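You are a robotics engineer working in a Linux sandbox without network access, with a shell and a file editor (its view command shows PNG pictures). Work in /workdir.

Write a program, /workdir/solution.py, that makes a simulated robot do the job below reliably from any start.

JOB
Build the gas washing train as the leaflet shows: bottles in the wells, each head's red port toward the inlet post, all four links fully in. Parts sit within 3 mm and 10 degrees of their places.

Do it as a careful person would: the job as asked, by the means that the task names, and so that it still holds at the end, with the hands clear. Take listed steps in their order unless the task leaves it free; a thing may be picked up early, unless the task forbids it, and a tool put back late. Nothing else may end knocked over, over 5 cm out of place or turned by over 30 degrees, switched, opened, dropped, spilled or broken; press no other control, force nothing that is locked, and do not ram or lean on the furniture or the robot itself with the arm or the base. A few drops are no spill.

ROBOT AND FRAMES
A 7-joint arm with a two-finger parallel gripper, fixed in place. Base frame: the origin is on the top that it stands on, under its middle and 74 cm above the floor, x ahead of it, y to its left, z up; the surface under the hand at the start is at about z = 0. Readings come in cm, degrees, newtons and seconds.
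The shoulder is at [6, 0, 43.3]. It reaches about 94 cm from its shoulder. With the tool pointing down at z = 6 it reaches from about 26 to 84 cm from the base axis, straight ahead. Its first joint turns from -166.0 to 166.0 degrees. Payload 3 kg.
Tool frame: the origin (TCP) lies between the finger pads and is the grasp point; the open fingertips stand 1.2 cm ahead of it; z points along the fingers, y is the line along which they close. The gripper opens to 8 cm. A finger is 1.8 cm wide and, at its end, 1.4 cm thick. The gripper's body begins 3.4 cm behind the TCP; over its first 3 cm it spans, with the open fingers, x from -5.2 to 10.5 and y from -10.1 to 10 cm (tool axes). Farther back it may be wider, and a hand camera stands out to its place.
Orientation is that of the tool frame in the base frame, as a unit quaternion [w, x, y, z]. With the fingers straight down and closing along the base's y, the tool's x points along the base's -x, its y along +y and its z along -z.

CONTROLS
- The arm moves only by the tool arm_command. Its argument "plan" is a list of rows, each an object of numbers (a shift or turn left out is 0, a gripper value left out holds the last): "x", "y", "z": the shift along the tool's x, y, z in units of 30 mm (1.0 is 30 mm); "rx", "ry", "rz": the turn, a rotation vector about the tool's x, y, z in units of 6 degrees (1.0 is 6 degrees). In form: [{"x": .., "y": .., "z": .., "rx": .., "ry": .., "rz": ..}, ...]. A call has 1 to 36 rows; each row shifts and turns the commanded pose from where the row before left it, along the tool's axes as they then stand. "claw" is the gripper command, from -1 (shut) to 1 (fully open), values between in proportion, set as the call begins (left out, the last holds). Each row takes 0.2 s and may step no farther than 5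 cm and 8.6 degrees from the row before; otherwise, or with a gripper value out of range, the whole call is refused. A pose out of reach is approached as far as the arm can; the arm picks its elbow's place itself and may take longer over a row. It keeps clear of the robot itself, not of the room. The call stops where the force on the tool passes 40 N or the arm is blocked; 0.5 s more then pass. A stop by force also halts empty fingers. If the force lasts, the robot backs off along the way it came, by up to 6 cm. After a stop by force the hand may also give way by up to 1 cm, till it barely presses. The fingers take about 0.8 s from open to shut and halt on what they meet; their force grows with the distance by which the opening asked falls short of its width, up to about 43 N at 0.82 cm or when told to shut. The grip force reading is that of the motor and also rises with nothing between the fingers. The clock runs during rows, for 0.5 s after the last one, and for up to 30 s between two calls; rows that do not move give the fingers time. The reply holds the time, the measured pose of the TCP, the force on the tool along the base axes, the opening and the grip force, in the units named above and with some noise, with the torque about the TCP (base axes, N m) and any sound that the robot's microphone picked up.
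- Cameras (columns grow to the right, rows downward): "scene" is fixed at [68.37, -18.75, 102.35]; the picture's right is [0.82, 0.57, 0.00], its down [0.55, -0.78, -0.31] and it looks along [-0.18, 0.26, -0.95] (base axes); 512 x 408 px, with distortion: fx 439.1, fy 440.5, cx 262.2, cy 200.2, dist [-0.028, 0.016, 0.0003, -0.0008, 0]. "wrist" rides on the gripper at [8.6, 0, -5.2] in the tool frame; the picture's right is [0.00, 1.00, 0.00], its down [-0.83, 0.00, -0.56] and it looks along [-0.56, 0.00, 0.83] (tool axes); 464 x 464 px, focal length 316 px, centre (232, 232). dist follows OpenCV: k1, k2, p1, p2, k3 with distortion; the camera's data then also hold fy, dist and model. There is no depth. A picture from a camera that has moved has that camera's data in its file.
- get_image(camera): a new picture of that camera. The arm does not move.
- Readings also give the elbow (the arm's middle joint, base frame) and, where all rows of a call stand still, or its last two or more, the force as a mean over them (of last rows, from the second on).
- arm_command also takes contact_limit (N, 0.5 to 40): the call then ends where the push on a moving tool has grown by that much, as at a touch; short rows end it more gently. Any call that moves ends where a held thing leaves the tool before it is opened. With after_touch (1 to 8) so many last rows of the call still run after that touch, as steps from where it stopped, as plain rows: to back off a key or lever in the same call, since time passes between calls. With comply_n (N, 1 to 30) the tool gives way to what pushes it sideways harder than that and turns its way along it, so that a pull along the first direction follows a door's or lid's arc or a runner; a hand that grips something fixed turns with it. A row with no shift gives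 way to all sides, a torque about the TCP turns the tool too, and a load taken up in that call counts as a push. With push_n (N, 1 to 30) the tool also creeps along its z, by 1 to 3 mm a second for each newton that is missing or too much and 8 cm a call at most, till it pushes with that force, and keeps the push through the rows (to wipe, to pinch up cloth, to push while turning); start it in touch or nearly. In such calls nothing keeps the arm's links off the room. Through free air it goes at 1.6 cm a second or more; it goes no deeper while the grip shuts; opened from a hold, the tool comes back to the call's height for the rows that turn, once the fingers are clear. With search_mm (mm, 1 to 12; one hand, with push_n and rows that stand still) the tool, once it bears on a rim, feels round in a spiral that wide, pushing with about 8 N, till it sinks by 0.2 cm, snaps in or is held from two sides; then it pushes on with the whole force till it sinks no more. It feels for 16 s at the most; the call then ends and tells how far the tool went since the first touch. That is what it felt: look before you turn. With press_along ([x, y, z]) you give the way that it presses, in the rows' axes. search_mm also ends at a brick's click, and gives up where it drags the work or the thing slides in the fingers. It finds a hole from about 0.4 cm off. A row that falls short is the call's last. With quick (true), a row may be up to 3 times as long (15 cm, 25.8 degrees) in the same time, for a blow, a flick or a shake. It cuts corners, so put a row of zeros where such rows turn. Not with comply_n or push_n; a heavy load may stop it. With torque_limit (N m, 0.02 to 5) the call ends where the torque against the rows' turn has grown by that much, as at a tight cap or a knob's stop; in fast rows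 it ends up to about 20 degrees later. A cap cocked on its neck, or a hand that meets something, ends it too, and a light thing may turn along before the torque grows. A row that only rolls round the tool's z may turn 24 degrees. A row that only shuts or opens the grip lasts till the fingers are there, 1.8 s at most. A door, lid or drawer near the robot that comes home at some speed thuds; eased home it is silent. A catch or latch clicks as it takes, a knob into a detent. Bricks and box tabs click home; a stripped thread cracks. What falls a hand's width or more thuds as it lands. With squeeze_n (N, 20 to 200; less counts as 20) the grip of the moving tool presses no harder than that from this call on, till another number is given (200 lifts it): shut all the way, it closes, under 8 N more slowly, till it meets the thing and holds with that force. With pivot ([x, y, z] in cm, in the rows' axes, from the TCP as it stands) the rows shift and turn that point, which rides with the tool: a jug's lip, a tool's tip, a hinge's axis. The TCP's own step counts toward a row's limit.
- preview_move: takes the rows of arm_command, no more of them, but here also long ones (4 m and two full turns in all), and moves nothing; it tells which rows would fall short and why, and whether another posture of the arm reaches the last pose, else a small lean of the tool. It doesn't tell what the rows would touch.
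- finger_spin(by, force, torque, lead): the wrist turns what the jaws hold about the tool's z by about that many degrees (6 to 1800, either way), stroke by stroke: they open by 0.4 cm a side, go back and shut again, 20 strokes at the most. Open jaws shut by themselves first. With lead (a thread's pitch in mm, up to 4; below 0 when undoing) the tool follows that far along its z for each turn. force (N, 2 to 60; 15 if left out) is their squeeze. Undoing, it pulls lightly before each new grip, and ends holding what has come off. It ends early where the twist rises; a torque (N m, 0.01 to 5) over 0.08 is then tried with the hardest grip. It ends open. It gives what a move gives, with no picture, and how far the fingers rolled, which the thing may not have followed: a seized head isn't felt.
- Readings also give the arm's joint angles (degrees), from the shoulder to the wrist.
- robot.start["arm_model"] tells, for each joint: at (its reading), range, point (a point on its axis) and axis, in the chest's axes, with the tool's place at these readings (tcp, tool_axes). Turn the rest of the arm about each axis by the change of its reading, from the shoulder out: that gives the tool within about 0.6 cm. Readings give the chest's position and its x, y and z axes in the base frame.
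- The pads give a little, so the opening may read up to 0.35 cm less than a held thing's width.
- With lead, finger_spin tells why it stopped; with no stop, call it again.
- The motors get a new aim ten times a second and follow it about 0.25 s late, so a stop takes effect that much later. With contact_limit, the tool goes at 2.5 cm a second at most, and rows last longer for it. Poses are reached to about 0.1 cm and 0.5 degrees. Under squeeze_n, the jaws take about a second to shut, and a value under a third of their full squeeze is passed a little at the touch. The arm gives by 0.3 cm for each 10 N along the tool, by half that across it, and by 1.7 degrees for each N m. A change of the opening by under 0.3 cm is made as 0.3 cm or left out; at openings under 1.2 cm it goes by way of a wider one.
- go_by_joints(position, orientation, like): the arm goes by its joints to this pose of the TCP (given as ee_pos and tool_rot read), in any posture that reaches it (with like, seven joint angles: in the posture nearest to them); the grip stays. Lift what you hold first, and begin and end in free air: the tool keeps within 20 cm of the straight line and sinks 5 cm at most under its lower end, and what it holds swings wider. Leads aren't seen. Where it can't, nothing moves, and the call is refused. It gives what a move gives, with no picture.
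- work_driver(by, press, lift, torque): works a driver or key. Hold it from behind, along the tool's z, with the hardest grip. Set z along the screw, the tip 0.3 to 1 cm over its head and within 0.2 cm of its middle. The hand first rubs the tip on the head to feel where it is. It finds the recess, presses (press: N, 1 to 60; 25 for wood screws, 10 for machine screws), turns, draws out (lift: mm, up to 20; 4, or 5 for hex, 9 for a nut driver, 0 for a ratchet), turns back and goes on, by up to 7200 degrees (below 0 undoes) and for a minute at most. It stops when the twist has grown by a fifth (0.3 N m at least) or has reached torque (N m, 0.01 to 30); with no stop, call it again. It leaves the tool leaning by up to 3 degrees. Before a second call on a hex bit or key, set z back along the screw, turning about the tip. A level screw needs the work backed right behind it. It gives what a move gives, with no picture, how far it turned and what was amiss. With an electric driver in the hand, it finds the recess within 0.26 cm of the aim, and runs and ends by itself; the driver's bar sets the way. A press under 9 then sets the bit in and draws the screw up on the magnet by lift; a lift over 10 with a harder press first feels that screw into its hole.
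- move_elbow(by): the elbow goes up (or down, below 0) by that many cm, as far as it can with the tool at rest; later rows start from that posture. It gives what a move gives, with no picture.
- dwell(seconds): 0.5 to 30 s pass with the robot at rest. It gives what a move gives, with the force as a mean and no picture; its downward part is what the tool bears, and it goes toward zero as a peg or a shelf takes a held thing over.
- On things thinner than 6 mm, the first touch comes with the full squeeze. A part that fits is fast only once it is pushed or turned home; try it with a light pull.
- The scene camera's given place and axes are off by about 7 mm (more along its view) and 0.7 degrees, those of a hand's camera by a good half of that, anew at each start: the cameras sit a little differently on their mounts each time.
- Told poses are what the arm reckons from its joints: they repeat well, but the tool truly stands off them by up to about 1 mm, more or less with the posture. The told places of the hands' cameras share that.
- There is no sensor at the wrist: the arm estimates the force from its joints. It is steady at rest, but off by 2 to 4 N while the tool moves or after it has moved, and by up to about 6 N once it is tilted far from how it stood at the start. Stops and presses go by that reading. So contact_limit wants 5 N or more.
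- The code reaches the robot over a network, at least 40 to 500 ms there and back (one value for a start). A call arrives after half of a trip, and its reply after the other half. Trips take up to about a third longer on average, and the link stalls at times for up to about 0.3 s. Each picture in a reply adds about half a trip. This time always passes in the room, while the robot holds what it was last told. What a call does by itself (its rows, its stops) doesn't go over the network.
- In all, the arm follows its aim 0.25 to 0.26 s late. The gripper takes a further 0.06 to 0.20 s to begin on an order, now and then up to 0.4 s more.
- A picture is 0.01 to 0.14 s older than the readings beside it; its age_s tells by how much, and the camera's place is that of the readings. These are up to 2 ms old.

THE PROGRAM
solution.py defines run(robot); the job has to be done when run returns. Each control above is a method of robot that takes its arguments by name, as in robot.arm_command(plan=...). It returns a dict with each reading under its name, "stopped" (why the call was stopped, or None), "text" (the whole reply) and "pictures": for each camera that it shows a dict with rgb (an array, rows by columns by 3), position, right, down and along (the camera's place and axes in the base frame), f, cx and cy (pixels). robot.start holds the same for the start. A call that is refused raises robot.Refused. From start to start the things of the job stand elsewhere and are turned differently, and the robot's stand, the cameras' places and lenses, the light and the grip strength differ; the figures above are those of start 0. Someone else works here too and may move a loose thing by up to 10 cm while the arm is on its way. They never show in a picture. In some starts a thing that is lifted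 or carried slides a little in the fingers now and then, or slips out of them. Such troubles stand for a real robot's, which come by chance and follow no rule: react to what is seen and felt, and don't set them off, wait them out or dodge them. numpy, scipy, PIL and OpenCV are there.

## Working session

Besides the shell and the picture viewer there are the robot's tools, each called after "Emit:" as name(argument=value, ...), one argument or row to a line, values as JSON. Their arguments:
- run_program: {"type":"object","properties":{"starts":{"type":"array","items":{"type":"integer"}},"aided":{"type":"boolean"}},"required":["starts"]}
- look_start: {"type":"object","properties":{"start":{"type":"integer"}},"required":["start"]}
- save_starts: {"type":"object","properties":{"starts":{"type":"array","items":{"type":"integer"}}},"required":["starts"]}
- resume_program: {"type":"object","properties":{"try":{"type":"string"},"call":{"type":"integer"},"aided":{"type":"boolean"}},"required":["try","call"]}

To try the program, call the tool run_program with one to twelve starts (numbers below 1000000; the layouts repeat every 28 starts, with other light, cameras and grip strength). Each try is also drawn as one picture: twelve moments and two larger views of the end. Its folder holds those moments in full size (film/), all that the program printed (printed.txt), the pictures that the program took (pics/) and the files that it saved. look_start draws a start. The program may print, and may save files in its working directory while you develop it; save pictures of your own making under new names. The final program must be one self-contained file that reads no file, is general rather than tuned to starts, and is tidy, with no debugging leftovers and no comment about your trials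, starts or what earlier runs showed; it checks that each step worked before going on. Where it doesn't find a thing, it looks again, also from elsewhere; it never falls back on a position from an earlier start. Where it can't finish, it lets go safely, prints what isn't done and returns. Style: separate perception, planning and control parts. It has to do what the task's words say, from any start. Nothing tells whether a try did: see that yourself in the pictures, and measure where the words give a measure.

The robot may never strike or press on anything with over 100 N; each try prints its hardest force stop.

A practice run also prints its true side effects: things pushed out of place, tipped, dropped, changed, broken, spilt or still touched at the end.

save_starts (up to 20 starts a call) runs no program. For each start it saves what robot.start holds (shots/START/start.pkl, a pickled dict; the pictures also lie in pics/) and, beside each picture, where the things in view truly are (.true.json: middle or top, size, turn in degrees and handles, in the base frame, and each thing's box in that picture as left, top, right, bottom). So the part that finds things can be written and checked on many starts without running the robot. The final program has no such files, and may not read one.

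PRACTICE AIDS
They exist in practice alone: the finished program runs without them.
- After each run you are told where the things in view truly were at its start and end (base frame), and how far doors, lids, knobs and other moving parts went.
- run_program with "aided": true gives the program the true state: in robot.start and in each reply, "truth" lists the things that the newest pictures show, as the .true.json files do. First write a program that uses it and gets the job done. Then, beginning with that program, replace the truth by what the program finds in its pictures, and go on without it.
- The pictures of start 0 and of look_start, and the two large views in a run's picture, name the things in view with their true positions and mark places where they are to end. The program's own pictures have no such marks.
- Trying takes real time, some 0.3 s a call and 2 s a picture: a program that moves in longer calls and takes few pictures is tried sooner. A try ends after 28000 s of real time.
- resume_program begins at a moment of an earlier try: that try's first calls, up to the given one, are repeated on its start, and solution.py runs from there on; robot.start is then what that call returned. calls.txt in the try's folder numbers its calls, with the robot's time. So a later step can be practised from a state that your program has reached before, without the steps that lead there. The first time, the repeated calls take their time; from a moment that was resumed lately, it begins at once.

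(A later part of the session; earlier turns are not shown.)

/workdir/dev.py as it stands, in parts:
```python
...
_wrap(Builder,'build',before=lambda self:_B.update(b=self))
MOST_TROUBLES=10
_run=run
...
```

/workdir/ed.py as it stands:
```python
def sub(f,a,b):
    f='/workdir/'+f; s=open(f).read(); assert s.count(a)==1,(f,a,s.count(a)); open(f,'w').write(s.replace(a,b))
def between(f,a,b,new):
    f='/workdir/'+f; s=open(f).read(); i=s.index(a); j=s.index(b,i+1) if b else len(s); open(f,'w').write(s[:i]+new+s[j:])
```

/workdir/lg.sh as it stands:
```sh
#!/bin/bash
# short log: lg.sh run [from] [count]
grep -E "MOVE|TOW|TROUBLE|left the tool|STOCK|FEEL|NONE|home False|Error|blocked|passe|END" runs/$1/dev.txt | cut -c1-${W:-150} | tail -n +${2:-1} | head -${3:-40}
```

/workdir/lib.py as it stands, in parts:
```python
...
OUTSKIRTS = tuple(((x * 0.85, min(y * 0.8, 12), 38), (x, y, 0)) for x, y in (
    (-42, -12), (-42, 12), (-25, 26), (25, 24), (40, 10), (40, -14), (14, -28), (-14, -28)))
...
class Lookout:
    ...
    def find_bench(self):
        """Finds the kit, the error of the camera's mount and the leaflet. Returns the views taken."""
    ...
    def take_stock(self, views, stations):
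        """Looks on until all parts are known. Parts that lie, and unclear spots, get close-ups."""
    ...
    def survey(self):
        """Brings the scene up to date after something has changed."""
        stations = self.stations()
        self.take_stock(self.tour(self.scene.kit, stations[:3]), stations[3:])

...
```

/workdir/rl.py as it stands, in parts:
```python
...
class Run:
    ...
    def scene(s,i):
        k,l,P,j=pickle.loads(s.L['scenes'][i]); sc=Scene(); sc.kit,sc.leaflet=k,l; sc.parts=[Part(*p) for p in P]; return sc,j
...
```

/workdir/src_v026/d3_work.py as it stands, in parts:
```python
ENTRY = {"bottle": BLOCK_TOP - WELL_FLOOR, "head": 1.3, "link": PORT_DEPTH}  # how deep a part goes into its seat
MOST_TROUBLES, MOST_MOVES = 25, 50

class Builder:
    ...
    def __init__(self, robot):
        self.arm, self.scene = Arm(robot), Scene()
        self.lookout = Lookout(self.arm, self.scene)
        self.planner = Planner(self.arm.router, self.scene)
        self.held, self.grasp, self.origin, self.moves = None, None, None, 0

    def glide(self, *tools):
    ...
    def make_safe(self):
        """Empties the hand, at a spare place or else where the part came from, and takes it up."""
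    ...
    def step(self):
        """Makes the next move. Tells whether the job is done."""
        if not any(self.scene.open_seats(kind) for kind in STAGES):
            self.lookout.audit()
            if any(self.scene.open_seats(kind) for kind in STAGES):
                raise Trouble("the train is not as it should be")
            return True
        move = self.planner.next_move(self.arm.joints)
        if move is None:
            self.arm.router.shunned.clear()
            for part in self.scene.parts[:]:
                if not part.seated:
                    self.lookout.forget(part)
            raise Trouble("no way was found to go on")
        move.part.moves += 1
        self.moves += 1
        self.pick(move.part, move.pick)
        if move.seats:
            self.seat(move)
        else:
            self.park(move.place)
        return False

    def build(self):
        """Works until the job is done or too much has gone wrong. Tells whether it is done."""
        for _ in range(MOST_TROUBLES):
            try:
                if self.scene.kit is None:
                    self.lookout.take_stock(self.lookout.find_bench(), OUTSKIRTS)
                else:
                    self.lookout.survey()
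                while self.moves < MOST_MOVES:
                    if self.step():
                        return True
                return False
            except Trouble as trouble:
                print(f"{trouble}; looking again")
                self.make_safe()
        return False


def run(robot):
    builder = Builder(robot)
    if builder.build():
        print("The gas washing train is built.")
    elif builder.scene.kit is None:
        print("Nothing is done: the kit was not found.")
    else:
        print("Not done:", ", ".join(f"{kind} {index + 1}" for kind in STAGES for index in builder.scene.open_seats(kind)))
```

View /workdir/v/a.png

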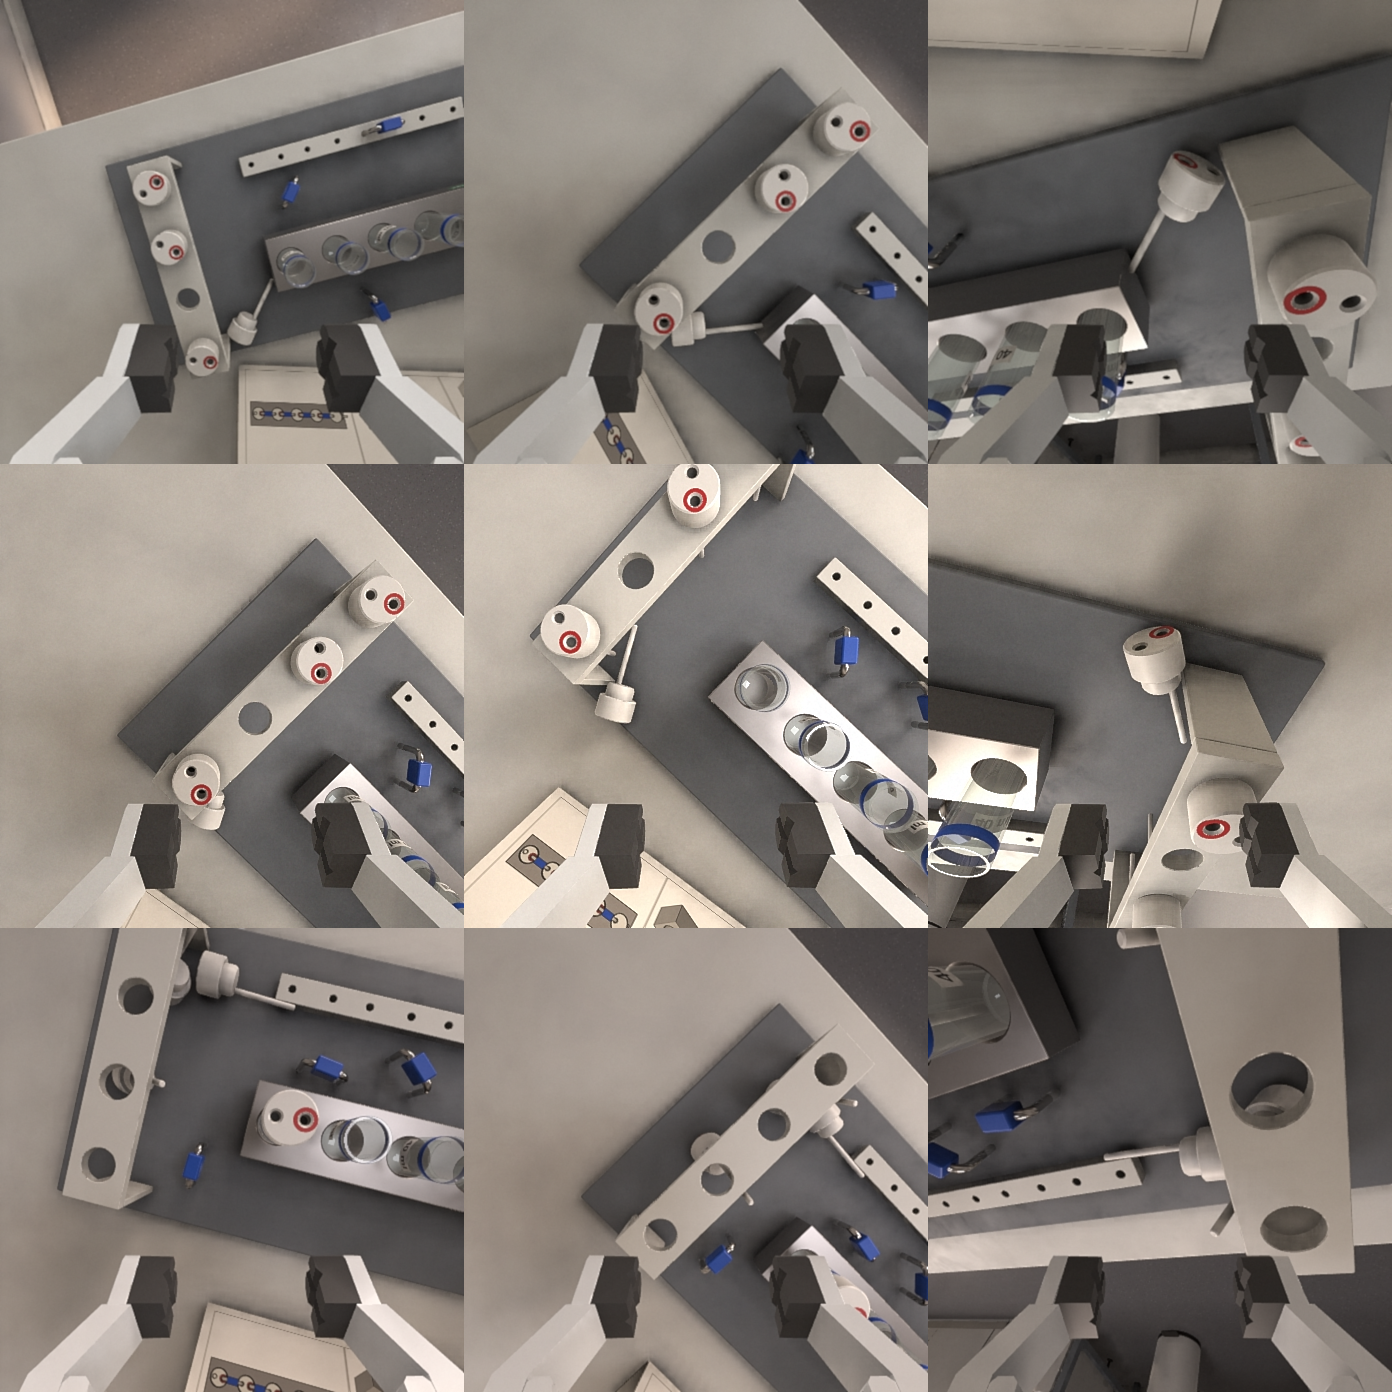

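```bash
cd /workdir; export OMP_NUM_THREADS=1; grep -h TROUBLE runs/02[167]_*/dev.txt | sed -E 's/.*TROUBLE //' | cut -c1-60 | sort | uniq -c | sort -rn; for f in runs/02[0167]_*/dev.txt; do grep -B2 -E "TROUBLE (a \w+ is (not where|no longer)|the train)" $f | grep -E "confirm|TROUBLE|MOVE" | sed "s|^|${f:5:12} |" | cut -c1-150; done; python3 - <<'E'
from ed import *
sub('src/d3_work.py','MOST_TROUBLES, MOST_MOVES = 25, 50','MOST_MOVES, MOST_IDLE_LOOKS = 50, 4')
sub('src/d3_work.py','''        self.held, self.grasp, self.origin, self.moves = None, None, None, 0
''','''        self.held, self.grasp, self.origin = None, None, None
        self.moves, self.idle_looks = 0, 0
''')
sub('src/d3_work.py','''        self.moves += 1
''','''        self.moves, self.idle_looks = self.moves + 1, 0
''')
between('src/d3_work.py','    def build(self):','def run(robot):','''    def build(self):
        """Works until the job is done, or until looking again no longer helps. Tells whether it is done."""
        while self.moves < MOST_MOVES and self.idle_looks < MOST_IDLE_LOOKS:
            self.idle_looks += 1
            try:
                if self.scene.kit is None:
                    self.lookout.take_stock(self.lookout.find_bench(), OUTSKIRTS)
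                else:
                    self.lookout.survey()
                while self.moves < MOST_MOVES:
                    if self.step():
                        return True
            except Trouble as trouble:
                print(f"{trouble}; looking again")
                self.make_safe()
        return False


''')
sub('dev.py','MOST_TROUBLES=10','MOST_MOVES=32')
E
python3 build.py dev.py; tail -12 src/d3_work.py
```

```text
     39 no way was found to go on
     12 the link is not in the fingers
     10 the bottle is not in the fingers
      8 something was touched on the way
      7 a move was stopped: the held thing left the tool; the comman
      4 a bottle is not where it should be
      3 the hand met something on its way to the bottle
      1 the head is not in the fingers
      1 the hand met something on its way to the link
      1 the bottle did not go in
      1 something unknown is in the way
      1 a bottle is no longer where it was
020_start32/  881.7 #462   confirm v119 link  [0. 0.] d [0. 0. 0.] (-14.10 -13.60 1.64 t90.0 y90.5) ERR[ 3.44 -7.55 -0.09] tt90
020_start32/  881.7 #462 TROUBLE a link is not where it should be
020_start37/  139.2 #88   confirm v29 bottle  [0. 0.] d [0. 0. 0.] (-26.72 -8.45 1.00 t0.0 y-36.0) ERR[-0.07 -0.05  0.04] tt0
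020_start37/  139.2 #88 TROUBLE a bottle is not where it should be
020_start37/  150.3 #97   confirm v33 bottle  [0. 0.] d [0. 0. 0.] (-26.69 -8.49 1.00 t0.0 y-45.4) ERR[-0.01 -0.06  0.04] tt0
020_start37/  150.3 #97 TROUBLE a bottle is not where it should be
020_start43/  215.1 #105   confirm v34 bottle  [0. 0.] d [0. 0. 0.] (-26.72 -8.50 1.00 t0.0 y-33.9) ERR[-0.01 -0.22 -0.17] tt0
020_start43/  215.1 #105 TROUBLE a bottle is not where it should be
021_start51/  272.8 #125   confirm v37 bottle  [0. 0.] d [0.03 0.52 0.  ] (-18.94 -0.93 2.51 t89.9 y-52.9) ERR[-2.57  4.87 -0.09] tt90
021_start51/  272.8 #125 TROUBLE a bottle is not where it should be
021_start57/  255.2 #136   confirm v40 bottle  [0.42 0.44] d [ 0.13 -0.09  0.  ] (-32.09 6.43 1.61 t90.7 y1.6) ERR[ 0.01  0.01 -0.03] tt90
021_start57/  255.2 #136 TROUBLE a bottle is no longer where it was
026_start113  505.1 #208   confirm v54 bottle  [0.09 0.44] d [-0.03 -0.08  0.  ] (-18.03 -7.58 1.00 t0.0 y-53.7) 
026_start113  505.1 #208 TROUBLE a bottle is not where it should be
026_start85/  449.4 #230   confirm v61 bottle  [0.21 0.  ] d [ 0.07 -0.18  0.  ] (0.07 8.82 1.00 t0.0 y149.2) 
026_start85/  449.4 #230 TROUBLE a bottle is not where it should be
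026_start91/  276.5 #127   confirm v39 bottle  [0.12 0.46] d [-0.06 -0.02  0.  ] (-32.35 -14.82 1.74 t93.2 y-0.6) 
026_start91/  276.5 #127 TROUBLE a bottle is not where it should be
                self.make_safe()
        return False


def run(robot):
    builder = Builder(robot)
    if builder.build():
        print("The gas washing train is built.")
    elif builder.scene.kit is None:
        print("Nothing is done: the kit was not found.")
    else:
        print("Not done:", ", ".join(f"{kind} {index + 1}" for kind in STAGES for index in builder.scene.open_seats(kind)))
```

```bash
cd /workdir; for f in runs/02[167]_*/dev.txt; do grep -B1 -E "TROUBLE something was touched" $f | grep -E "stop" | sed "s|^|${f:5:12} |" | cut -c1-30,90-200; done; grep -c "" runs/027_*/dev.txt | head -1; grep -h "FEEL" runs/02[67]_*/dev.txt | wc -l; grep -H "home False\|FEEL" runs/027_*/dev.txt | cut -c1-150
```

```text
021_start29/  372.2 #191   stoch as was aske F [1.1, -0.8, -1.4] w 3.07 at [28.84, 8.14, 6.74]
021_start29/  387.1 #201   stoch as was aske F [1.1, -0.4, -1.3] w 3.07 at [32.42, -0.92, 6.67]
021_start29/  401.3 #211   stoch as was aske F [0.6, 0.1, -1.7] w 3.07 at [31.21, 0.63, 6.63]
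021_start29/  413.9 #220   stoch as was aske F [0.2, 1.2, -0.7] w 3.07 at [31.2, 4.11, 6.58]
021_start29/  421.8 #226   stoch as was aske F [2.1, -0.4, -1.2] w 3.07 at [20.28, 20.02, 13.31]
021_start29/  426.1 #230   stoch as was aske F [2.3, 1.1, -0.6] w 3.07 at [20.26, 19.99, 13.31]
021_start57/  310.0 #170   stoch as was aske F [0.2, 0.1, -0.6] w 3.08 at [26.66, 0.71, 7.67]
021_start57/  328.5 #183   stoch as was aske F [0.0, -0.2, 0.4] w 3.08 at [33.02, 2.44, 7.24]
runs/027_start140/dev.txt:180
10
runs/027_start140/dev.txt: 589.4 #286   FEEL [67.96 13.57 15.18]
runs/027_start143/dev.txt: 521.0 #309   FEEL [ 45.63 -26.57  15.41]
runs/027_start149/dev.txt: 153.1 #82   FEEL [32.21 51.69  9.23]
runs/027_start155/dev.txt: 284.2 #122   FEEL [28.52 47.67  9.45]
runs/027_start160/dev.txt: 230.4 #104   FEEL [65.03 13.71  9.38]
runs/027_start181/dev.txt: 733.4 #395   FEEL [46.18  8.64 15.22]
```

Emit:
run_program(
  starts=[169,170,173,174,175,179,180,184,185,187,190,194],
)

```text
start 169: the program ran to its end; ended at 1004 s after 547 calls; force stops 0; side effects: none; picture: runs/028_start169/film.png
truly, at the start (base frame, cm): gas washing bottle middle [50.0, -1.9, 5.3], turned 98.0 degrees; bottle head middle [78.0, 1.4, 6.9], turned 25.0 degrees; tube link middle [32.6, 20.9, 3.3], turned 13.0 degrees; gas washing bottle middle [18.1, 20.0, 1.6], turned -89.0 degrees; bottle head middle [78.0, 7.6, 6.9], turned -40.0 degrees; tube link middle [54.6, 5.1, 3.3], turned -148.0 degrees; gas washing bottle middle [53.7, 29.3, 2.3], turned -3.0 degrees; bottle head middle [78.0, 13.8, 6.9], turned 15.0 degrees; tube link middle [46.1, 5.9, 3.3], turned 126.0 degrees; gas washing bottle middle [27.8, 5.2, 5.3], turned 0.0 degrees; bottle head middle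 [78.0, 20.0, 6.9], turned -20.0 degrees; tube link middle [87.3, 14.5, 0.9], turned -11.0 degrees; bottle block middle [54.0, 13.7, 6.9], turned 0.0 degrees; gas train kit board middle [54.5, 10.7, 4.7], turned 0.0 degrees; gas train leaflet middle [53.8, 42.9, 13.3], turned -3.0 degrees
truly, at the end (base frame, cm): gas washing bottle middle [65.7, 13.6, 6.5], turned 143.0 degrees; bottle head middle [48.9, 13.7, 8.3], turned 1.0 degrees; tube link middle [63.0, 13.6, 13.9], turned 0.0 degrees; gas washing bottle middle [48.9, 13.6, 6.5], turned -75.0 degrees; bottle head middle [60.2, 13.6, 8.3], turned -1.0 degrees; tube link middle [57.3, 13.6, 13.9], turned -180.0 degrees; gas washing bottle middle [60.2, 13.6, 6.5], turned 135.0 degrees; bottle head middle [65.8, 13.6, 8.3], turned 1.0 degrees; tube link middle [51.7, 13.6, 13.9], turned -1.0 degrees; gas washing bottle middle [54.5, 13.7, 6.5], turned -90.0 degrees; bottle head middle [54.5, 13.6, 8.3], turned 1.0 degrees; tube link middle [46.0, 13.7, 13.9], turned -180.0 degrees; bottle block middle [54.0, 13.7, 6.9], turned 0.0 degrees; gas train kit board middle [54.5, 10.7, 4.7], turned 0.0 degrees; gas train leaflet middle [53.8, 42.9, 13.3], turned -3.0 degrees
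no way was found to go on; looking again
the link is not in the fingers; looking again
The gas washing train is built.

start 170: the program ran to its end; ended at 625 s after 401 calls; force stops 0; side effects: none; picture: runs/028_start170/film.png
truly, at the start (base frame, cm): gas washing bottle middle [35.1, -3.6, 5.3], turned -139.0 degrees; bottle head middle [78.0, -3.6, 6.9], turned 25.0 degrees; tube link middle [50.1, -6.5, 3.3], turned -180.0 degrees; gas washing bottle middle [26.2, -8.2, 5.3], turned 99.0 degrees; bottle head middle [78.0, 2.6, 6.9], turned -40.0 degrees; tube link middle [61.3, 1.4, 3.3], turned -172.0 degrees; gas washing bottle middle [28.2, 17.8, 5.3], turned -156.0 degrees; bottle head middle [78.0, 8.8, 6.9], turned 15.0 degrees; tube link middle [52.1, 0.5, 3.3], turned -146.0 degrees; gas washing bottle middle [27.8, 0.2, 5.3], turned 0.0 degrees; bottle head middle [78.0, 15.0, 6.9], turned -20.0 degrees; tube link middle [85.2, -4.8, 1.7], turned -9.0 degrees; bottle block middle [54.0, 8.7, 6.9], turned 0.0 degrees; gas train kit board middle [54.5, 5.7, 4.7], turned 0.0 degrees; gas train leaflet middle [45.5, 37.1, 13.3], turned -10.0 degrees
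truly, at the end (base frame, cm): gas washing bottle middle [65.8, 8.6, 6.5], turned -109.0 degrees; bottle head middle [48.9, 8.7, 8.3], turned 0.0 degrees; tube link middle [51.7, 8.7, 13.9], turned 180.0 degrees; gas washing bottle middle [48.9, 8.7, 6.5], turned 9.0 degrees; bottle head middle [60.2, 8.6, 8.3], turned 0.0 degrees; tube link middle [62.9, 8.6, 13.9], turned -179.0 degrees; gas washing bottle middle [60.1, 8.6, 6.5], turned 39.0 degrees; bottle head middle [65.8, 8.6, 8.3], turned -1.0 degrees; tube link middle [57.3, 8.6, 13.9], turned 179.0 degrees; gas washing bottle middle [54.6, 8.7, 6.5], turned -73.0 degrees; bottle head middle [54.6, 8.7, 8.3], turned -1.0 degrees; tube link middle [46.2, 8.7, 13.9], turned 0.0 degrees; bottle block middle [54.0, 8.7, 6.9], turned 0.0 degrees; gas train kit board middle [54.5, 5.7, 4.7], turned 0.0 degrees; gas train leaflet middle [45.5, 37.1, 13.3], turned -10.0 degrees
The gas washing train is built.

start 173: the program ran to its end; ended at 847 s after 405 calls; force stops 0; side effects: none; picture: runs/028_start173/film.png
truly, at the start (base frame, cm): gas washing bottle middle [44.6, 21.5, 5.3], turned 147.0 degrees; bottle head middle [83.0, 1.4, 6.9], turned 25.0 degrees; tube link middle [58.0, -3.6, 3.3], turned -172.0 degrees; gas washing bottle middle [23.3, -5.9, 1.6], turned 91.0 degrees; bottle head middle [83.0, 7.6, 6.9], turned -40.0 degrees; tube link middle [58.1, 4.4, 3.3], turned -118.0 degrees; gas washing bottle middle [39.4, 9.6, 5.3], turned 64.0 degrees; bottle head middle [83.0, 13.8, 6.9], turned 15.0 degrees; tube link middle [50.3, 5.8, 3.3], turned 9.0 degrees; gas washing bottle middle [32.8, 5.2, 5.3], turned 0.0 degrees; bottle head middle [83.0, 20.0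, 6.9], turned -20.0 degrees; tube link middle [63.9, 23.6, 1.7], turned 43.0 degrees; bottle block middle [59.0, 13.7, 6.9], turned 0.0 degrees; gas train kit board middle [59.5, 10.7, 4.7], turned 0.0 degrees
truly, at the end (base frame, cm): gas washing bottle middle [59.5, 13.7, 6.5], turned 146.0 degrees; bottle head middle [53.9, 13.7, 8.3], turned 0.0 degrees; tube link middle [62.3, 13.7, 13.9], turned -179.0 degrees; gas washing bottle middle [65.1, 13.7, 6.5], turned 31.0 degrees; bottle head middle [65.2, 13.8, 8.3], turned 1.0 degrees; tube link middle [67.9, 13.7, 13.9], turned 178.0 degrees; gas washing bottle middle [53.9, 13.6, 6.5], turned 49.0 degrees; bottle head middle [70.8, 13.7, 8.3], turned 4.0 degrees; tube link middle [56.8, 13.7, 13.9], turned 1.0 degrees; gas washing bottle middle [70.8, 13.7, 6.5], turned -105.0 degrees; bottle head middle [59.6, 13.7, 8.3], turned 0.0 degrees; tube link middle [51.2, 13.7, 13.9], turned 0.0 degrees; bottle block middle [59.0, 13.7, 6.9], turned 0.0 degrees; gas train kit board middle [59.5, 10.7, 4.7], turned 0.0 degrees; gas train leaflet middle [61.4, 42.5, 13.3], turned -13.0 degrees
The gas washing train is built.

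start 174: the program ran to its end; ended at 705 s after 371 calls; force stops 0; side effects: none; picture: runs/028_start174/film.png
truly, at the start (base frame, cm): gas washing bottle middle [45.1, 25.7, 1.6], turned -178.0 degrees; bottle head middle [83.0, -3.6, 6.9], turned 25.0 degrees; tube link middle [39.8, 1.0, 3.3], turned 152.0 degrees; gas washing bottle middle [32.9, 15.5, 5.3], turned -154.0 degrees; bottle head middle [83.0, 2.6, 6.9], turned -40.0 degrees; tube link middle [52.2, -0.5, 3.3], turned 3.0 degrees; gas washing bottle middle [60.6, 17.1, 5.3], turned 94.0 degrees; bottle head middle [83.0, 8.8, 6.9], turned 15.0 degrees; tube link middle [61.5, 1.9, 3.3], turned -152.0 degrees; bottle head middle [83.0, 15.0, 6.9], turned -20.0 degrees; tube link middle [45.0, 1.3, 3.3], turned -114.0 degrees; bottle block middle [59.0, 8.7, 6.9], turned 0.0 degrees; gas train kit board middle [59.5, 5.7, 4.7], turned 0.0 degrees
truly, at the end (base frame, cm): gas washing bottle middle [65.1, 8.7, 6.5], turned -58.0 degrees; bottle head middle [53.9, 8.7, 8.3], turned 1.0 degrees; tube link middle [62.4, 8.7, 13.9], turned 1.0 degrees; gas washing bottle middle [53.9, 8.7, 6.5], turned -153.0 degrees; bottle head middle [65.2, 8.7, 8.3], turned 1.0 degrees; tube link middle [56.8, 8.7, 13.9], turned -1.0 degrees; gas washing bottle middle [59.6, 8.7, 6.5], turned 34.0 degrees; bottle head middle [70.8, 8.7, 8.3], turned 1.0 degrees; tube link middle [51.0, 8.7, 13.9], turned 180.0 degrees; gas washing bottle middle [70.7, 8.7, 6.5], turned -90.0 degrees; bottle head middle [59.6, 8.6, 8.3], turned 0.0 degrees; tube link middle [68.0, 8.7, 13.9], turned -1.0 degrees; bottle block middle [59.0, 8.7, 6.9], turned 0.0 degrees; gas train kit board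 middle [59.5, 5.7, 4.7], turned 0.0 degrees; gas train leaflet middle [71.0, 34.1, 13.3], turned -3.0 degrees
The gas washing train is built.

start 175: the program ran to its end; ended at 612 s after 411 calls; force stops 0; side effects: none; picture: runs/028_start175/film.png
truly, at the start (base frame, cm): gas washing bottle middle [40.9, -6.9, 5.3], turned 149.0 degrees; bottle head middle [59.7, -57.7, 6.9], turned -20.0 degrees; tube link middle [35.2, -9.9, 3.3], turned -70.0 degrees; gas washing bottle middle [26.2, -28.1, 5.3], turned 159.0 degrees; bottle head middle [64.1, -53.3, 6.9], turned -85.0 degrees; tube link middle [43.1, -36.2, 3.3], turned -87.0 degrees; gas washing bottle middle [15.5, -17.0, 1.6], turned 44.0 degrees; bottle head middle [68.4, -48.9, 6.9], turned -30.0 degrees; tube link middle [49.5, -47.8, 3.3], turned -152.0 degrees; gas washing bottle middle [26.9, -19.5, 5.3], turned -45.0 degrees; bottle head middle [72.8, -44.5, 6.9], turned -65.0 degrees; tube link middle [30.1, -37.6, 1.1], turned 144.0 degrees; gas train leaflet middle [70.0, -11.1, 13.3], turned -48.0 degrees; bottle block middle [51.4, -32.0, 6.9], turned -45.0 degrees; gas train kit board middle [49.6, -34.5, 4.7], turned -45.0 degrees
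truly, at the end (base frame, cm): gas washing bottle middle [59.7, -40.3, 6.5], turned 89.0 degrees; bottle head middle [47.8, -28.4, 8.3], turned -45.0 degrees; tube link middle [57.8, -38.4, 13.9], turned -44.0 degrees; gas washing bottle middle [47.8, -28.4, 6.5], turned 24.0 degrees; bottle head middle [55.8, -36.4, 8.3], turned -43.0 degrees; tube link middle [53.8, -34.4, 13.9], turned -45.0 degrees; gas washing bottle middle [55.8, -36.4, 6.5], turned 42.0 degrees; bottle head middle [59.8, -40.3, 8.3], turned -45.0 degrees; tube link middle [49.8, -30.3, 13.9], turned 135.0 degrees; gas washing bottle middle [51.8, -32.4, 6.5], turned -120.0 degrees; bottle head middle [51.8, -32.4, 8.3], turned -45.0 degrees; tube link middle [45.8, -26.4, 13.9], turned 136.0 degrees; bottle block middle [51.4, -32.0, 6.9], turned -45.0 degrees; gas train kit board middle [49.6, -34.5, 4.7], turned -45.0 degrees; gas train leaflet middle [70.0, -11.1, 13.3], turned -48.0 degrees
The gas washing train is built.

start 179: the program ran to its end; ended at 641 s after 416 calls; force stops 0; side effects: none; picture: runs/028_start179/film.png
truly, at the start (base frame, cm): gas washing bottle middle [21.6, 48.9, 2.4], turned 155.0 degrees; bottle head middle [64.8, 52.6, 6.9], turned 70.0 degrees; tube link middle [34.2, 20.0, 3.3], turned -30.0 degrees; gas washing bottle middle [37.1, 32.7, 5.3], turned 18.0 degrees; bottle head middle [60.4, 57.0, 6.9], turned 5.0 degrees; tube link middle [45.8, 33.3, 3.3], turned 45.0 degrees; gas washing bottle middle [28.6, 55.6, 3.0], turned 62.0 degrees; bottle head middle [56.0, 61.4, 6.9], turned 60.0 degrees; tube link middle [51.1, 46.4, 3.3], turned -36.0 degrees; gas washing bottle middle [26.6, 19.8, 5.3], turned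 45.0 degrees; bottle head middle [51.6, 65.8, 6.9], turned 25.0 degrees; tube link middle [50.1, 30.2, 1.7], turned -130.0 degrees; bottle block middle [39.1, 44.3, 6.9], turned 45.0 degrees; gas train leaflet middle [21.1, 65.9, 13.3], turned 39.0 degrees; gas train kit board middle [41.6, 42.6, 4.7], turned 45.0 degrees
truly, at the end (base frame, cm): gas washing bottle middle [43.4, 48.7, 6.5], turned -116.0 degrees; bottle head middle [35.5, 40.7, 8.3], turned 45.0 degrees; tube link middle [37.6, 42.7, 13.9], turned 44.0 degrees; gas washing bottle middle [47.4, 52.6, 6.5], turned -12.0 degrees; bottle head middle [43.4, 48.7, 8.3], turned 45.0 degrees; tube link middle [41.5, 46.7, 13.9], turned 48.0 degrees; gas washing bottle middle [39.5, 44.7, 6.5], turned 135.0 degrees; bottle head middle [47.4, 52.6, 8.3], turned 45.0 degrees; tube link middle [45.5, 50.7, 13.9], turned 43.0 degrees; gas washing bottle middle [35.5, 40.7, 6.5], turned 15.0 degrees; bottle head middle [39.5, 44.7, 8.3], turned 45.0 degrees; tube link middle [33.6, 38.8, 13.9], turned 45.0 degrees; bottle block middle [39.1, 44.3, 6.9], turned 45.0 degrees; gas train kit board middle [41.6, 42.6, 4.7], turned 45.0 degrees; gas train leaflet middle [21.1, 65.9, 13.3], turned 39.0 degrees
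The gas washing train is built.

start 180: the program ran to its end; ended at 506 s after 295 calls; force stops 0; side effects: none; picture: runs/028_start180/film.png
truly, at the start (base frame, cm): gas washing bottle middle [41.2, 19.4, 5.3], turned 149.0 degrees; bottle head middle [83.0, 1.4, 6.9], turned 25.0 degrees; tube link middle [41.7, -2.4, 3.3], turned 28.0 degrees; gas washing bottle middle [41.8, 7.6, 5.3], turned 172.0 degrees; bottle head middle [83.0, 7.6, 6.9], turned -40.0 degrees; tube link middle [56.0, 1.2, 3.3], turned 0.0 degrees; gas washing bottle middle [53.4, 21.4, 5.3], turned 170.0 degrees; bottle head middle [83.0, 13.8, 6.9], turned 15.0 degrees; tube link middle [50.4, 6.4, 3.3], turned 74.0 degrees; gas washing bottle middle [32.8, 5.2, 5.3], turned 0.0 degrees; bottle head middle [83.0, 20.0, 6.9], turned -20.0 degrees; tube link middle [68.5, -2.3, 3.3], turned -155.0 degrees; bottle block middle [59.0, 13.7, 6.9], turned 0.0 degrees; gas train kit board middle [59.5, 10.7, 4.7], turned 0.0 degrees; gas train leaflet middle [65.1, 40.3, 13.3], turned -6.0 degrees
truly, at the end (base frame, cm): gas washing bottle middle [59.6, 13.7, 6.5], turned 164.0 degrees; bottle head middle [53.9, 13.6, 8.3], turned 0.0 degrees; tube link middle [51.2, 13.6, 13.9], turned -1.0 degrees; gas washing bottle middle [65.1, 13.7, 6.5], turned 126.0 degrees; bottle head middle [65.2, 13.7, 8.3], turned -1.0 degrees; tube link middle [62.4, 13.7, 13.9], turned 1.0 degrees; gas washing bottle middle [70.7, 13.6, 6.5], turned 124.0 degrees; bottle head middle [70.8, 13.6, 8.3], turned 0.0 degrees; tube link middle [68.0, 13.6, 13.9], turned -2.0 degrees; gas washing bottle middle [53.9, 13.6, 6.5], turned -135.0 degrees; bottle head middle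 [59.6, 13.7, 8.3], turned 1.0 degrees; tube link middle [56.7, 13.6, 13.9], turned -179.0 degrees; bottle block middle [59.0, 13.7, 6.9], turned 0.0 degrees; gas train kit board middle [59.5, 10.7, 4.7], turned 0.0 degrees; gas train leaflet middle [65.1, 40.3, 13.3], turned -6.0 degrees
The gas washing train is built.

start 184: the program ran to its end; ended at 607 s after 336 calls; force stops 0; side effects: none; picture: runs/028_start184/film.png
truly, at the start (base frame, cm): gas washing bottle middle [72.7, -3.1, 5.3], turned -112.0 degrees; bottle head middle [83.0, -8.6, 6.9], turned 25.0 degrees; tube link middle [36.5, -9.6, 3.3], turned -142.0 degrees; gas washing bottle middle [56.4, 11.2, 5.3], turned 99.0 degrees; bottle head middle [83.0, -2.4, 6.9], turned -40.0 degrees; tube link middle [50.4, -6.7, 3.3], turned -179.0 degrees; gas washing bottle middle [46.6, -11.7, 5.3], turned -17.0 degrees; bottle head middle [83.0, 3.8, 6.9], turned 15.0 degrees; tube link middle [61.6, -4.4, 3.3], turned 48.0 degrees; gas washing bottle middle [32.8, -4.8, 5.3], turned 0.0 degrees; bottle head middle [83.0, 10.0, 6.9], turned -20.0 degrees; tube link middle [66.4, 12.8, 3.3], turned -49.0 degrees
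truly, at the end (base frame, cm): gas washing bottle middle [59.6, 3.7, 6.5], turned -112.0 degrees; bottle head middle [53.9, 3.6, 8.3], turned 0.0 degrees; tube link middle [56.7, 3.7, 13.9], turned 180.0 degrees; gas washing bottle middle [65.1, 3.6, 6.5], turned 69.0 degrees; bottle head middle [65.1, 3.6, 8.3], turned 0.0 degrees; tube link middle [51.1, 3.7, 13.9], turned 180.0 degrees; gas washing bottle middle [53.9, 3.7, 6.5], turned -47.0 degrees; bottle head middle [70.8, 3.7, 8.3], turned 0.0 degrees; tube link middle [68.0, 3.6, 13.9], turned 1.0 degrees; gas washing bottle middle [70.7, 3.6, 6.5], turned -90.0 degrees; bottle head middle [59.5, 3.6, 8.3], turned 0.0 degrees; tube link middle [62.4, 3.6, 13.9], turned 1.0 degrees; bottle block middle [59.0, 3.7, 6.9], turned 0.0 degrees; gas train kit board middle [59.5, 0.7, 4.7], turned 0.0 degrees; gas train leaflet middle [63.7, 29.8, 13.3], turned 5.0 degrees
The gas washing train is built.

start 185: the program ran to its end; ended at 933 s after 541 calls; force stops 0; side effects: none; picture: runs/028_start185/film.png
truly, at the start (base frame, cm): gas washing bottle middle [61.5, -2.8, 5.3], turned -2.0 degrees; bottle head middle [83.0, 1.4, 6.9], turned 25.0 degrees; tube link middle [43.1, -2.4, 1.7], turned -131.0 degrees; gas washing bottle middle [54.1, 24.8, 5.3], turned -132.0 degrees; bottle head middle [83.0, 7.6, 6.9], turned -40.0 degrees; tube link middle [54.0, 7.0, 3.3], turned -5.0 degrees; gas washing bottle middle [24.0, 18.6, 1.6], turned -91.0 degrees; bottle head middle [83.0, 13.8, 6.9], turned 15.0 degrees; tube link middle [61.7, 5.6, 3.3], turned -27.0 degrees; gas washing bottle middle [32.8, 5.2, 5.3], turned 0.0 degrees; bottle head middle [83.0, 20.0,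 6.9], turned -20.0 degrees; tube link middle [88.6, -9.2, 0.7], turned 101.0 degrees; gas train kit board middle [59.5, 10.7, 4.7], turned 0.0 degrees; bottle block middle [59.0, 13.7, 6.9], turned 0.0 degrees
truly, at the end (base frame, cm): gas washing bottle middle [70.7, 13.7, 6.5], turned 28.0 degrees; bottle head middle [53.8, 13.7, 8.3], turned 1.0 degrees; tube link middle [56.7, 13.7, 13.9], turned -2.0 degrees; gas washing bottle middle [53.9, 13.7, 6.5], turned -162.0 degrees; bottle head middle [65.2, 13.7, 8.3], turned 0.0 degrees; tube link middle [68.0, 13.7, 13.9], turned 0.0 degrees; gas washing bottle middle [65.1, 13.7, 6.5], turned -177.0 degrees; bottle head middle [70.7, 13.7, 8.3], turned 0.0 degrees; tube link middle [62.4, 13.7, 13.9], turned 1.0 degrees; gas washing bottle middle [59.5, 13.6, 6.5], turned -105.0 degrees; bottle head middle [59.5, 13.6, 8.3], turned 1.0 degrees; tube link middle [51.0, 13.7, 13.9], turned -179.0 degrees; bottle block middle [59.0, 13.7, 6.9], turned 0.0 degrees; gas train kit board middle [59.5, 10.7, 4.7], turned 0.0 degrees; gas train leaflet middle [58.0, 42.3, 13.3], turned -6.0 degrees
the hand met something on its way to the bottle; looking again
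something was touched on the way; looking again
the head is not in the fingers; looking again
The gas washing train is built.

start 187: the program ran to its end; ended at 606 s after 397 calls; force stops 0; side effects: none; picture: runs/028_start187/film.png
truly, at the start (base frame, cm): gas washing bottle middle [35.4, 23.8, 5.3], turned -108.0 degrees; bottle head middle [61.2, 56.2, 6.9], turned 70.0 degrees; tube link middle [17.5, 36.7, 3.3], turned -116.0 degrees; gas washing bottle middle [31.5, 32.0, 5.3], turned 139.0 degrees; bottle head middle [56.8, 60.5, 6.9], turned 5.0 degrees; tube link middle [45.8, 49.4, 3.3], turned 40.0 degrees; gas washing bottle middle [32.6, 55.9, 5.3], turned 156.0 degrees; bottle head middle [52.5, 64.9, 6.9], turned 60.0 degrees; tube link middle [44.0, 44.3, 3.3], turned 117.0 degrees; gas washing bottle middle [23.0, 23.3, 5.3], turned 45.0 degrees; bottle head middle [48.1, 69.3, 6.9], turned 25.0 degrees; tube link middle [38.4, 60.7, 3.3], turned -103.0 degrees; bottle block middle [35.6, 47.9, 6.9], turned 45.0 degrees; gas train kit board middle [38.0, 46.1, 4.7], turned 45.0 degrees
truly, at the end (base frame, cm): gas washing bottle middle [43.8, 56.2, 6.5], turned 120.0 degrees; bottle head middle [32.0, 44.3, 8.3], turned 44.0 degrees; tube link middle [41.8, 54.2, 13.9], turned -133.0 degrees; gas washing bottle middle [36.0, 48.2, 6.5], turned 153.0 degrees; bottle head middle [40.0, 52.2, 8.3], turned 45.0 degrees; tube link middle [-2.9, 18.4, 0.7], turned -2.0 degrees; gas washing bottle middle [32.0, 44.3, 6.5], turned 171.0 degrees; bottle head middle [43.8, 56.2, 8.3], turned 45.0 degrees; tube link middle [34.0, 46.3, 13.9], turned 45.0 degrees; gas washing bottle middle [39.9, 52.2, 6.5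], turned -75.0 degrees; bottle head middle [36.0, 48.3, 8.3], turned 45.0 degrees; tube link middle [37.9, 50.2, 13.9], turned -135.0 degrees; bottle block middle [35.6, 47.9, 6.9], turned 45.0 degrees
the bottle is not in the fingers; looking again
the link is not in the fingers; looking again
the link is not in the fingers; looking again
no way was found to go on; looking again
no way was found to go on; looking again
no way was found to go on; looking again
no way was found to go on; looking again
Not done: link 1

start 190: the program ran to its end; ended at 556 s after 369 calls; force stops 0; side effects: none; picture: runs/028_start190/film.png
truly, at the start (base frame, cm): gas washing bottle middle [22.8, 38.4, 5.3], turned -12.0 degrees; bottle head middle [64.8, 52.6, 6.9], turned 70.0 degrees; tube link middle [43.7, 22.7, 0.9], turned 158.0 degrees; gas washing bottle middle [27.0, 43.8, 5.3], turned 69.0 degrees; bottle head middle [60.4, 57.0, 6.9], turned 5.0 degrees; tube link middle [49.7, 45.2, 3.3], turned 83.0 degrees; gas washing bottle middle [30.0, 28.4, 5.3], turned 156.0 degrees; bottle head middle [56.0, 61.4, 6.9], turned 60.0 degrees; tube link middle [46.0, 38.9, 3.3], turned 121.0 degrees; gas washing bottle middle [26.6, 19.8, 5.3], turned 45.0 degrees; bottle head middle [51.6, 65.8, 6.9], turned 25.0 degrees; tube link middle [37.8, 21.4, 3.3], turned -168.0 degrees; gas train leaflet middle [28.8, 66.6, 13.3], turned 44.0 degrees; bottle block middle [39.1, 44.3, 6.9], turned 45.0 degrees; gas train kit board middle [41.6, 42.6, 4.7], turned 45.0 degrees
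truly, at the end (base frame, cm): gas washing bottle middle [35.5, 40.7, 6.5], turned -26.0 degrees; bottle head middle [35.6, 40.7, 8.3], turned 45.0 degrees; tube link middle [33.5, 38.7, 13.9], turned -136.0 degrees; gas washing bottle middle [43.5, 48.7, 6.5], turned 84.0 degrees; bottle head middle [43.5, 48.7, 8.3], turned 44.0 degrees; tube link middle [45.5, 50.6, 13.9], turned -136.0 degrees; gas washing bottle middle [39.5, 44.7, 6.5], turned 126.0 degrees; bottle head middle [47.5, 52.6, 8.3], turned 46.0 degrees; tube link middle [41.5, 46.8, 13.9], turned 45.0 degrees; gas washing bottle middle [47.4, 52.6, 6.5], turned -45.0 degrees; bottle head middle [39.5, 44.8, 8.3], turned 45.0 degrees; tube link middle [37.5, 42.7, 13.9], turned -133.0 degrees; bottle block middle [39.1, 44.3, 6.9], turned 45.0 degrees; gas train kit board middle [41.6, 42.6, 4.7], turned 45.0 degrees; gas train leaflet middle [28.8, 66.6, 13.3], turned 44.0 degrees
The gas washing train is built.

start 194: the program ran to its end; ended at 851 s after 413 calls; force stops 0; side effects: none; picture: runs/028_start194/film.png
truly, at the start (base frame, cm): gas washing bottle middle [41.2, 10.4, 5.3], turned -103.0 degrees; bottle head middle [83.0, 1.4, 6.9], turned 25.0 degrees; tube link middle [70.6, 23.6, 3.3], turned -38.0 degrees; gas washing bottle middle [39.0, -0.3, 5.3], turned -27.0 degrees; bottle head middle [83.0, 7.6, 6.9], turned -40.0 degrees; tube link middle [61.4, 4.9, 3.3], turned 11.0 degrees; gas washing bottle middle [39.0, 22.8, 5.3], turned -123.0 degrees; bottle head middle [83.0, 13.8, 6.9], turned 15.0 degrees; tube link middle [63.2, 1.2, 3.3], turned 0.0 degrees; gas washing bottle middle [32.8, 5.2, 5.3], turned 0.0 degrees; bottle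 head middle [83.0, 20.0, 6.9], turned -20.0 degrees; tube link middle [58.3, 23.3, 1.7], turned -64.0 degrees; bottle block middle [59.0, 13.7, 6.9], turned 0.0 degrees; gas train leaflet middle [53.7, 42.6, 13.3], turned 7.0 degrees; gas train kit board middle [59.5, 10.7, 4.7], turned 0.0 degrees
truly, at the end (base frame, cm): gas washing bottle middle [59.6, 13.7, 6.5], turned -134.0 degrees; bottle head middle [53.9, 13.7, 8.3], turned -1.0 degrees; tube link middle [62.4, 13.6, 13.9], turned -1.0 degrees; gas washing bottle middle [53.9, 13.7, 6.5], turned -105.0 degrees; bottle head middle [65.1, 13.6, 8.3], turned 3.0 degrees; tube link middle [68.0, 13.6, 13.9], turned 0.0 degrees; gas washing bottle middle [70.8, 13.6, 6.5], turned 164.0 degrees; bottle head middle [70.8, 13.6, 8.3], turned 0.0 degrees; tube link middle [56.8, 13.6, 13.9], turned -1.0 degrees; gas washing bottle middle [65.2, 13.7, 6.5], turned -105.0 degrees; bottle head middle [59.6, 13.6, 8.3], turned 3.0 degrees; tube link middle [51.2, 13.7, 13.9], turned 0.0 degrees; bottle block middle [59.0, 13.7, 6.9], turned 0.0 degrees; gas train kit board middle [59.5, 10.7, 4.7], turned 0.0 degrees; gas train leaflet middle [53.7, 42.6, 13.3], turned 7.0 degrees
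the bottle is not in the fingers; looking again
the bottle is not in the fingers; looking again
The gas washing train is built.
```

```bash
cd /workdir; W=175 ./lg.sh 028_start187 9 22; echo; W=175 ./lg.sh 028_start185 1 22;  grep -B3 "no way" runs/028_start169/dev.txt | cut -c1-170
```

```text
 206.7 #136 STOCK 41 views; missing []
 206.7 #136 MOVE 5 bottle (-20.26 -17.54 1.60 t90.0 y-90.7) SEAT (11.20 0.00 2.20 t0.0 y-150.0)  w3.2 lean 48/42 cost 1.6 2.8 cpu 1
 242.0 #160 MOVE 6 head (23.52 0.09 11.40 t0.0 y13.8) SEAT (11.20 0.00 12.80 t0.0 y0.0)  w3.4 lean 12/12 cost 3.1 0.8 cpu 0
 268.6 #180 MOVE 7 head (23.51 -6.11 11.40 t0.0 y-42.3) SEAT (5.60 -0.00 12.80 t0.0 y0.0)  w3.4 lean 0/0 cost 2.1 0.8 cpu 1
 297.4 #202 MOVE 8 head (23.53 6.30 11.40 t0.0 y-23.3) SEAT (0.00 0.00 12.80 t0.0 y0.0)  w3.4 lean 12/12 cost 3.0 0.7 cpu 0
 326.1 #224 MOVE 9 head (23.52 -12.32 11.40 t0.0 y23.4) SEAT (-5.60 0.00 12.80 t0.0 y0.0)  w3.4 lean 0/0 cost 2.1 0.9 cpu 0
 356.4 #246 MOVE 10 link (-21.08 4.89 1.00 t0.0 y19.5) SEAT (8.40 0.00 11.60 t0.0 y0.0)  w1.3 lean 0/0 cost 0.3 0.2 cpu 0
 381.5 #267 MOVE 11 link (10.61 7.10 1.00 t0.0 y31.1) SEAT (2.80 -0.00 11.60 t0.0 y0.0)  w1.3 lean 15/15 cost 3.0 0.2 cpu 0
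 406.7 #289 MOVE 12 link (2.91 -8.51 1.00 t0.0 y71.8) SEAT (-2.80 -0.00 11.60 t0.0 y0.0)  w1.3 lean 0/0 cost 0.3 0.3 cpu 0
 433.9 #311 MOVE 13 link (-27.47 9.11 1.00 t0.0 y29.4) SEAT (-8.40 0.00 11.60 t0.0 y0.0)  w1.3 lean 0/0 cost 0.5 0.2 cpu 0
 446.1 #320   stop: stopped in row 4: the held thing left the tool; the commanded pose is  F [-0.4, 1.1, -0.7] w 0.0 at [9.93, 35.17, 11.94]
 446.1 #320 TROUBLE the link is not in the fingers
 464.7 #333 STOCK 89 views; missing []
 464.7 #333 MOVE 14 link (-12.75 8.47 1.64 t90.0 y68.7) PARK (-18.00 9.00 1.00 t0.0 y150.0)  w4.4 lean 50/40 cost 1.4 1.2 cpu 2
 490.0 #347   stop: the held thing left the tool; the commanded pose is now the measured o F [-0.1, 0.1, -0.1] w 0.0 at [18.9, 42.48, 16.26]
 490.0 #347 TROUBLE a move was stopped: the held thing left the tool; the commanded pose is now the measured one
 490.0 #347 TROUBLE the link is not in the fingers
 508.9 #360 STOCK 97 views; missing []
 508.9 #360 MOVE none
 508.9 #360 TROUBLE no way was found to go on
 533.2 #372 STOCK 103 views; missing []
 533.2 #372 MOVE none

  95.1 #53 STOCK 22 views; missing []
  95.1 #53 MOVE 0 link (-5.60 -6.72 1.00 t0.0 y-4.3) PARK (-18.00 9.00 1.00 t0.0 y180.0)  w1.3 lean 0/0 cost 1.8 0.5 cpu 16
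 141.3 #73 MOVE 1 link (2.19 -8.10 1.00 t0.0 y153.1) PARK (12.00 9.00 1.00 t0.0 y-150.0)  w1.3 lean 15/15 cost 1.3 1.6 cpu 16
 184.3 #94 MOVE 2 bottle (-46.56 5.03 1.64 t90.9 y180.0) PARK (-17.78 -0.15 2.60 t90.0 y-120.0) PINCH w3.2 lean 48/47 cost 5.2 3.4 cpu 6
 209.3 #103 TROUBLE the hand met something on its way to the bottle
 231.5 #121 STOCK 40 views; missing []
 231.5 #121 MOVE 3 bottle (-47.09 4.92 2.54 t98.0 y-179.4) PARK (-19.35 -6.72 2.60 t90.0 y-150.0) PINCH w3.2 lean 4/4 cost 6.9 3.7 cpu 16
 271.0 #133 TROUBLE something was touched on the way
 309.9 #155 STOCK 47 views; missing []
 315.4 #161 STOCK 50 views; missing []
 315.4 #161 MOVE 4 bottle (-34.95 7.72 1.51 t77.3 y-31.3) SEAT (5.60 0.00 2.20 t0.0 y-45.0)  w3.2 lean 19/58 cost 1.1 1.3 cpu 2
 349.8 #183 MOVE 5 bottle (-26.65 -8.48 1.00 t0.0 y0.0) SEAT (0.00 0.00 2.20 t0.0 y45.0)  w3.2 lean 0/0 cost 2.1 0.5 cpu 1
 387.6 #208 MOVE 6 bottle (-5.41 11.08 1.00 t0.0 y0.0) SEAT (-5.60 0.00 2.20 t0.0 y15.0)  w3.2 lean 0/0 cost 0.0 0.1 cpu 1
 412.9 #228 MOVE 7 bottle (2.04 -16.49 1.00 t0.0 y0.0) SEAT (11.20 0.00 2.20 t0.0 y30.0)  w3.2 lean 0/0 cost 0.1 0.1 cpu 1
 440.4 #248 MOVE 8 head (23.47 0.11 11.40 t0.0 y9.9) SEAT (11.20 0.00 12.80 t0.0 y-0.0)  w3.4 lean 0/0 cost 1.9 0.8 cpu 0
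 466.6 #268 MOVE 9 head (23.42 -6.11 11.40 t0.0 y-47.0) SEAT (5.60 0.00 12.80 t0.0 y-0.0)  w3.4 lean 0/0 cost 1.9 0.8 cpu 0
 494.9 #290 MOVE 10 head (23.48 6.38 11.40 t0.0 y-19.2) SEAT (0.00 0.00 12.80 t0.0 y-0.0)  w3.4 lean 0/0 cost 2.4 0.8 cpu 1
 508.3 #299   stop: stopped in row 4: the held thing left the tool; the commanded pose is  F [-0.5, -0.6, 1.9] w 0.0 at [83.07, 20.07, 18.33]
 508.3 #299 TROUBLE the head is not in the fingers
 516.4 #306 STOCK 85 views; missing []
 516.4 #306 MOVE 11 head (23.43 6.29 11.40 t0.0 y-24.6) SEAT (0.00 0.00 12.80 t0.0 y-0.0)  w3.4 lean 0/0 cost 2.3 0.9 cpu 1
 547.1 #328 MOVE 12 head (23.50 -12.29 11.40 t0.0 y20.3) SEAT (-5.60 0.00 12.80 t0.0 y-0.0)  w3.4 lean 0/0 cost 2.0 0.9 cpu 1
 189.8 #103 MOVE 2 bottle (-26.67 -8.47 1.00 t0.0 y0.1) SEAT (0.00 0.00 2.20 t0.0 y60.0)  w3.2 lean 0/0 cost 2.0 0.5 cpu 41
 226.5 #107   confirm v32 bottle  [0.86 0.  ] d [-0.02  0.04  0.  ] (-26.68 -8.43 1.00 t0.0 y0.1) 
 229.6 #109   confirm v33 bottle  [0.93 0.73] d [-0.    0.01  0.  ] (-26.69 -8.42 1.00 t0.0 y0.1) 
 239.1 #115   REFUSED [-37, 10, 56, 152, 119, -10, 40] -> [-18, 13, 36, 147, 81, 1, 11] [51.    8.17 20.66] it found no way there; nothing moved
--
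 423.5 #202   forget link (-21.98 7.17 1.00 t0.0 y13.3)
 423.5 #202   forget link (32.36 -1.36 0.86 t89.8 y169.0)
 423.5 #202   forget bottle (-47.53 4.76 2.70 t98.6 y-170.1)
 423.5 #202 TROUBLE no way was found to go on
--
 580.7 #269 MOVE 8 bottle (-26.64 -3.78 2.59 t90.7 y118.2) SEAT (-5.60 0.00 2.20 t0.0 y-30.0)  w3.2 lean 49/42 cost 1.6 2.8 cpu 1
 588.4 #273   confirm v76 bottle  [0.88 0.66] d [0.02 0.01 0.  ] (-26.63 -3.77 2.59 t90.7 y118.2) 
 591.8 #275   confirm v77 bottle  [0.84 0.69] d [-0.02  0.    0.  ] (-26.66 -3.77 2.59 t90.7 y118.2) 
 598.4 #279   REFUSED [-31, 21, 18, 156, 40, 47, 10] -> [-2, 16, 9, 122, 23, 78, -153] [49.03 13.51 28.  ] it found no way there; nothing moved
```

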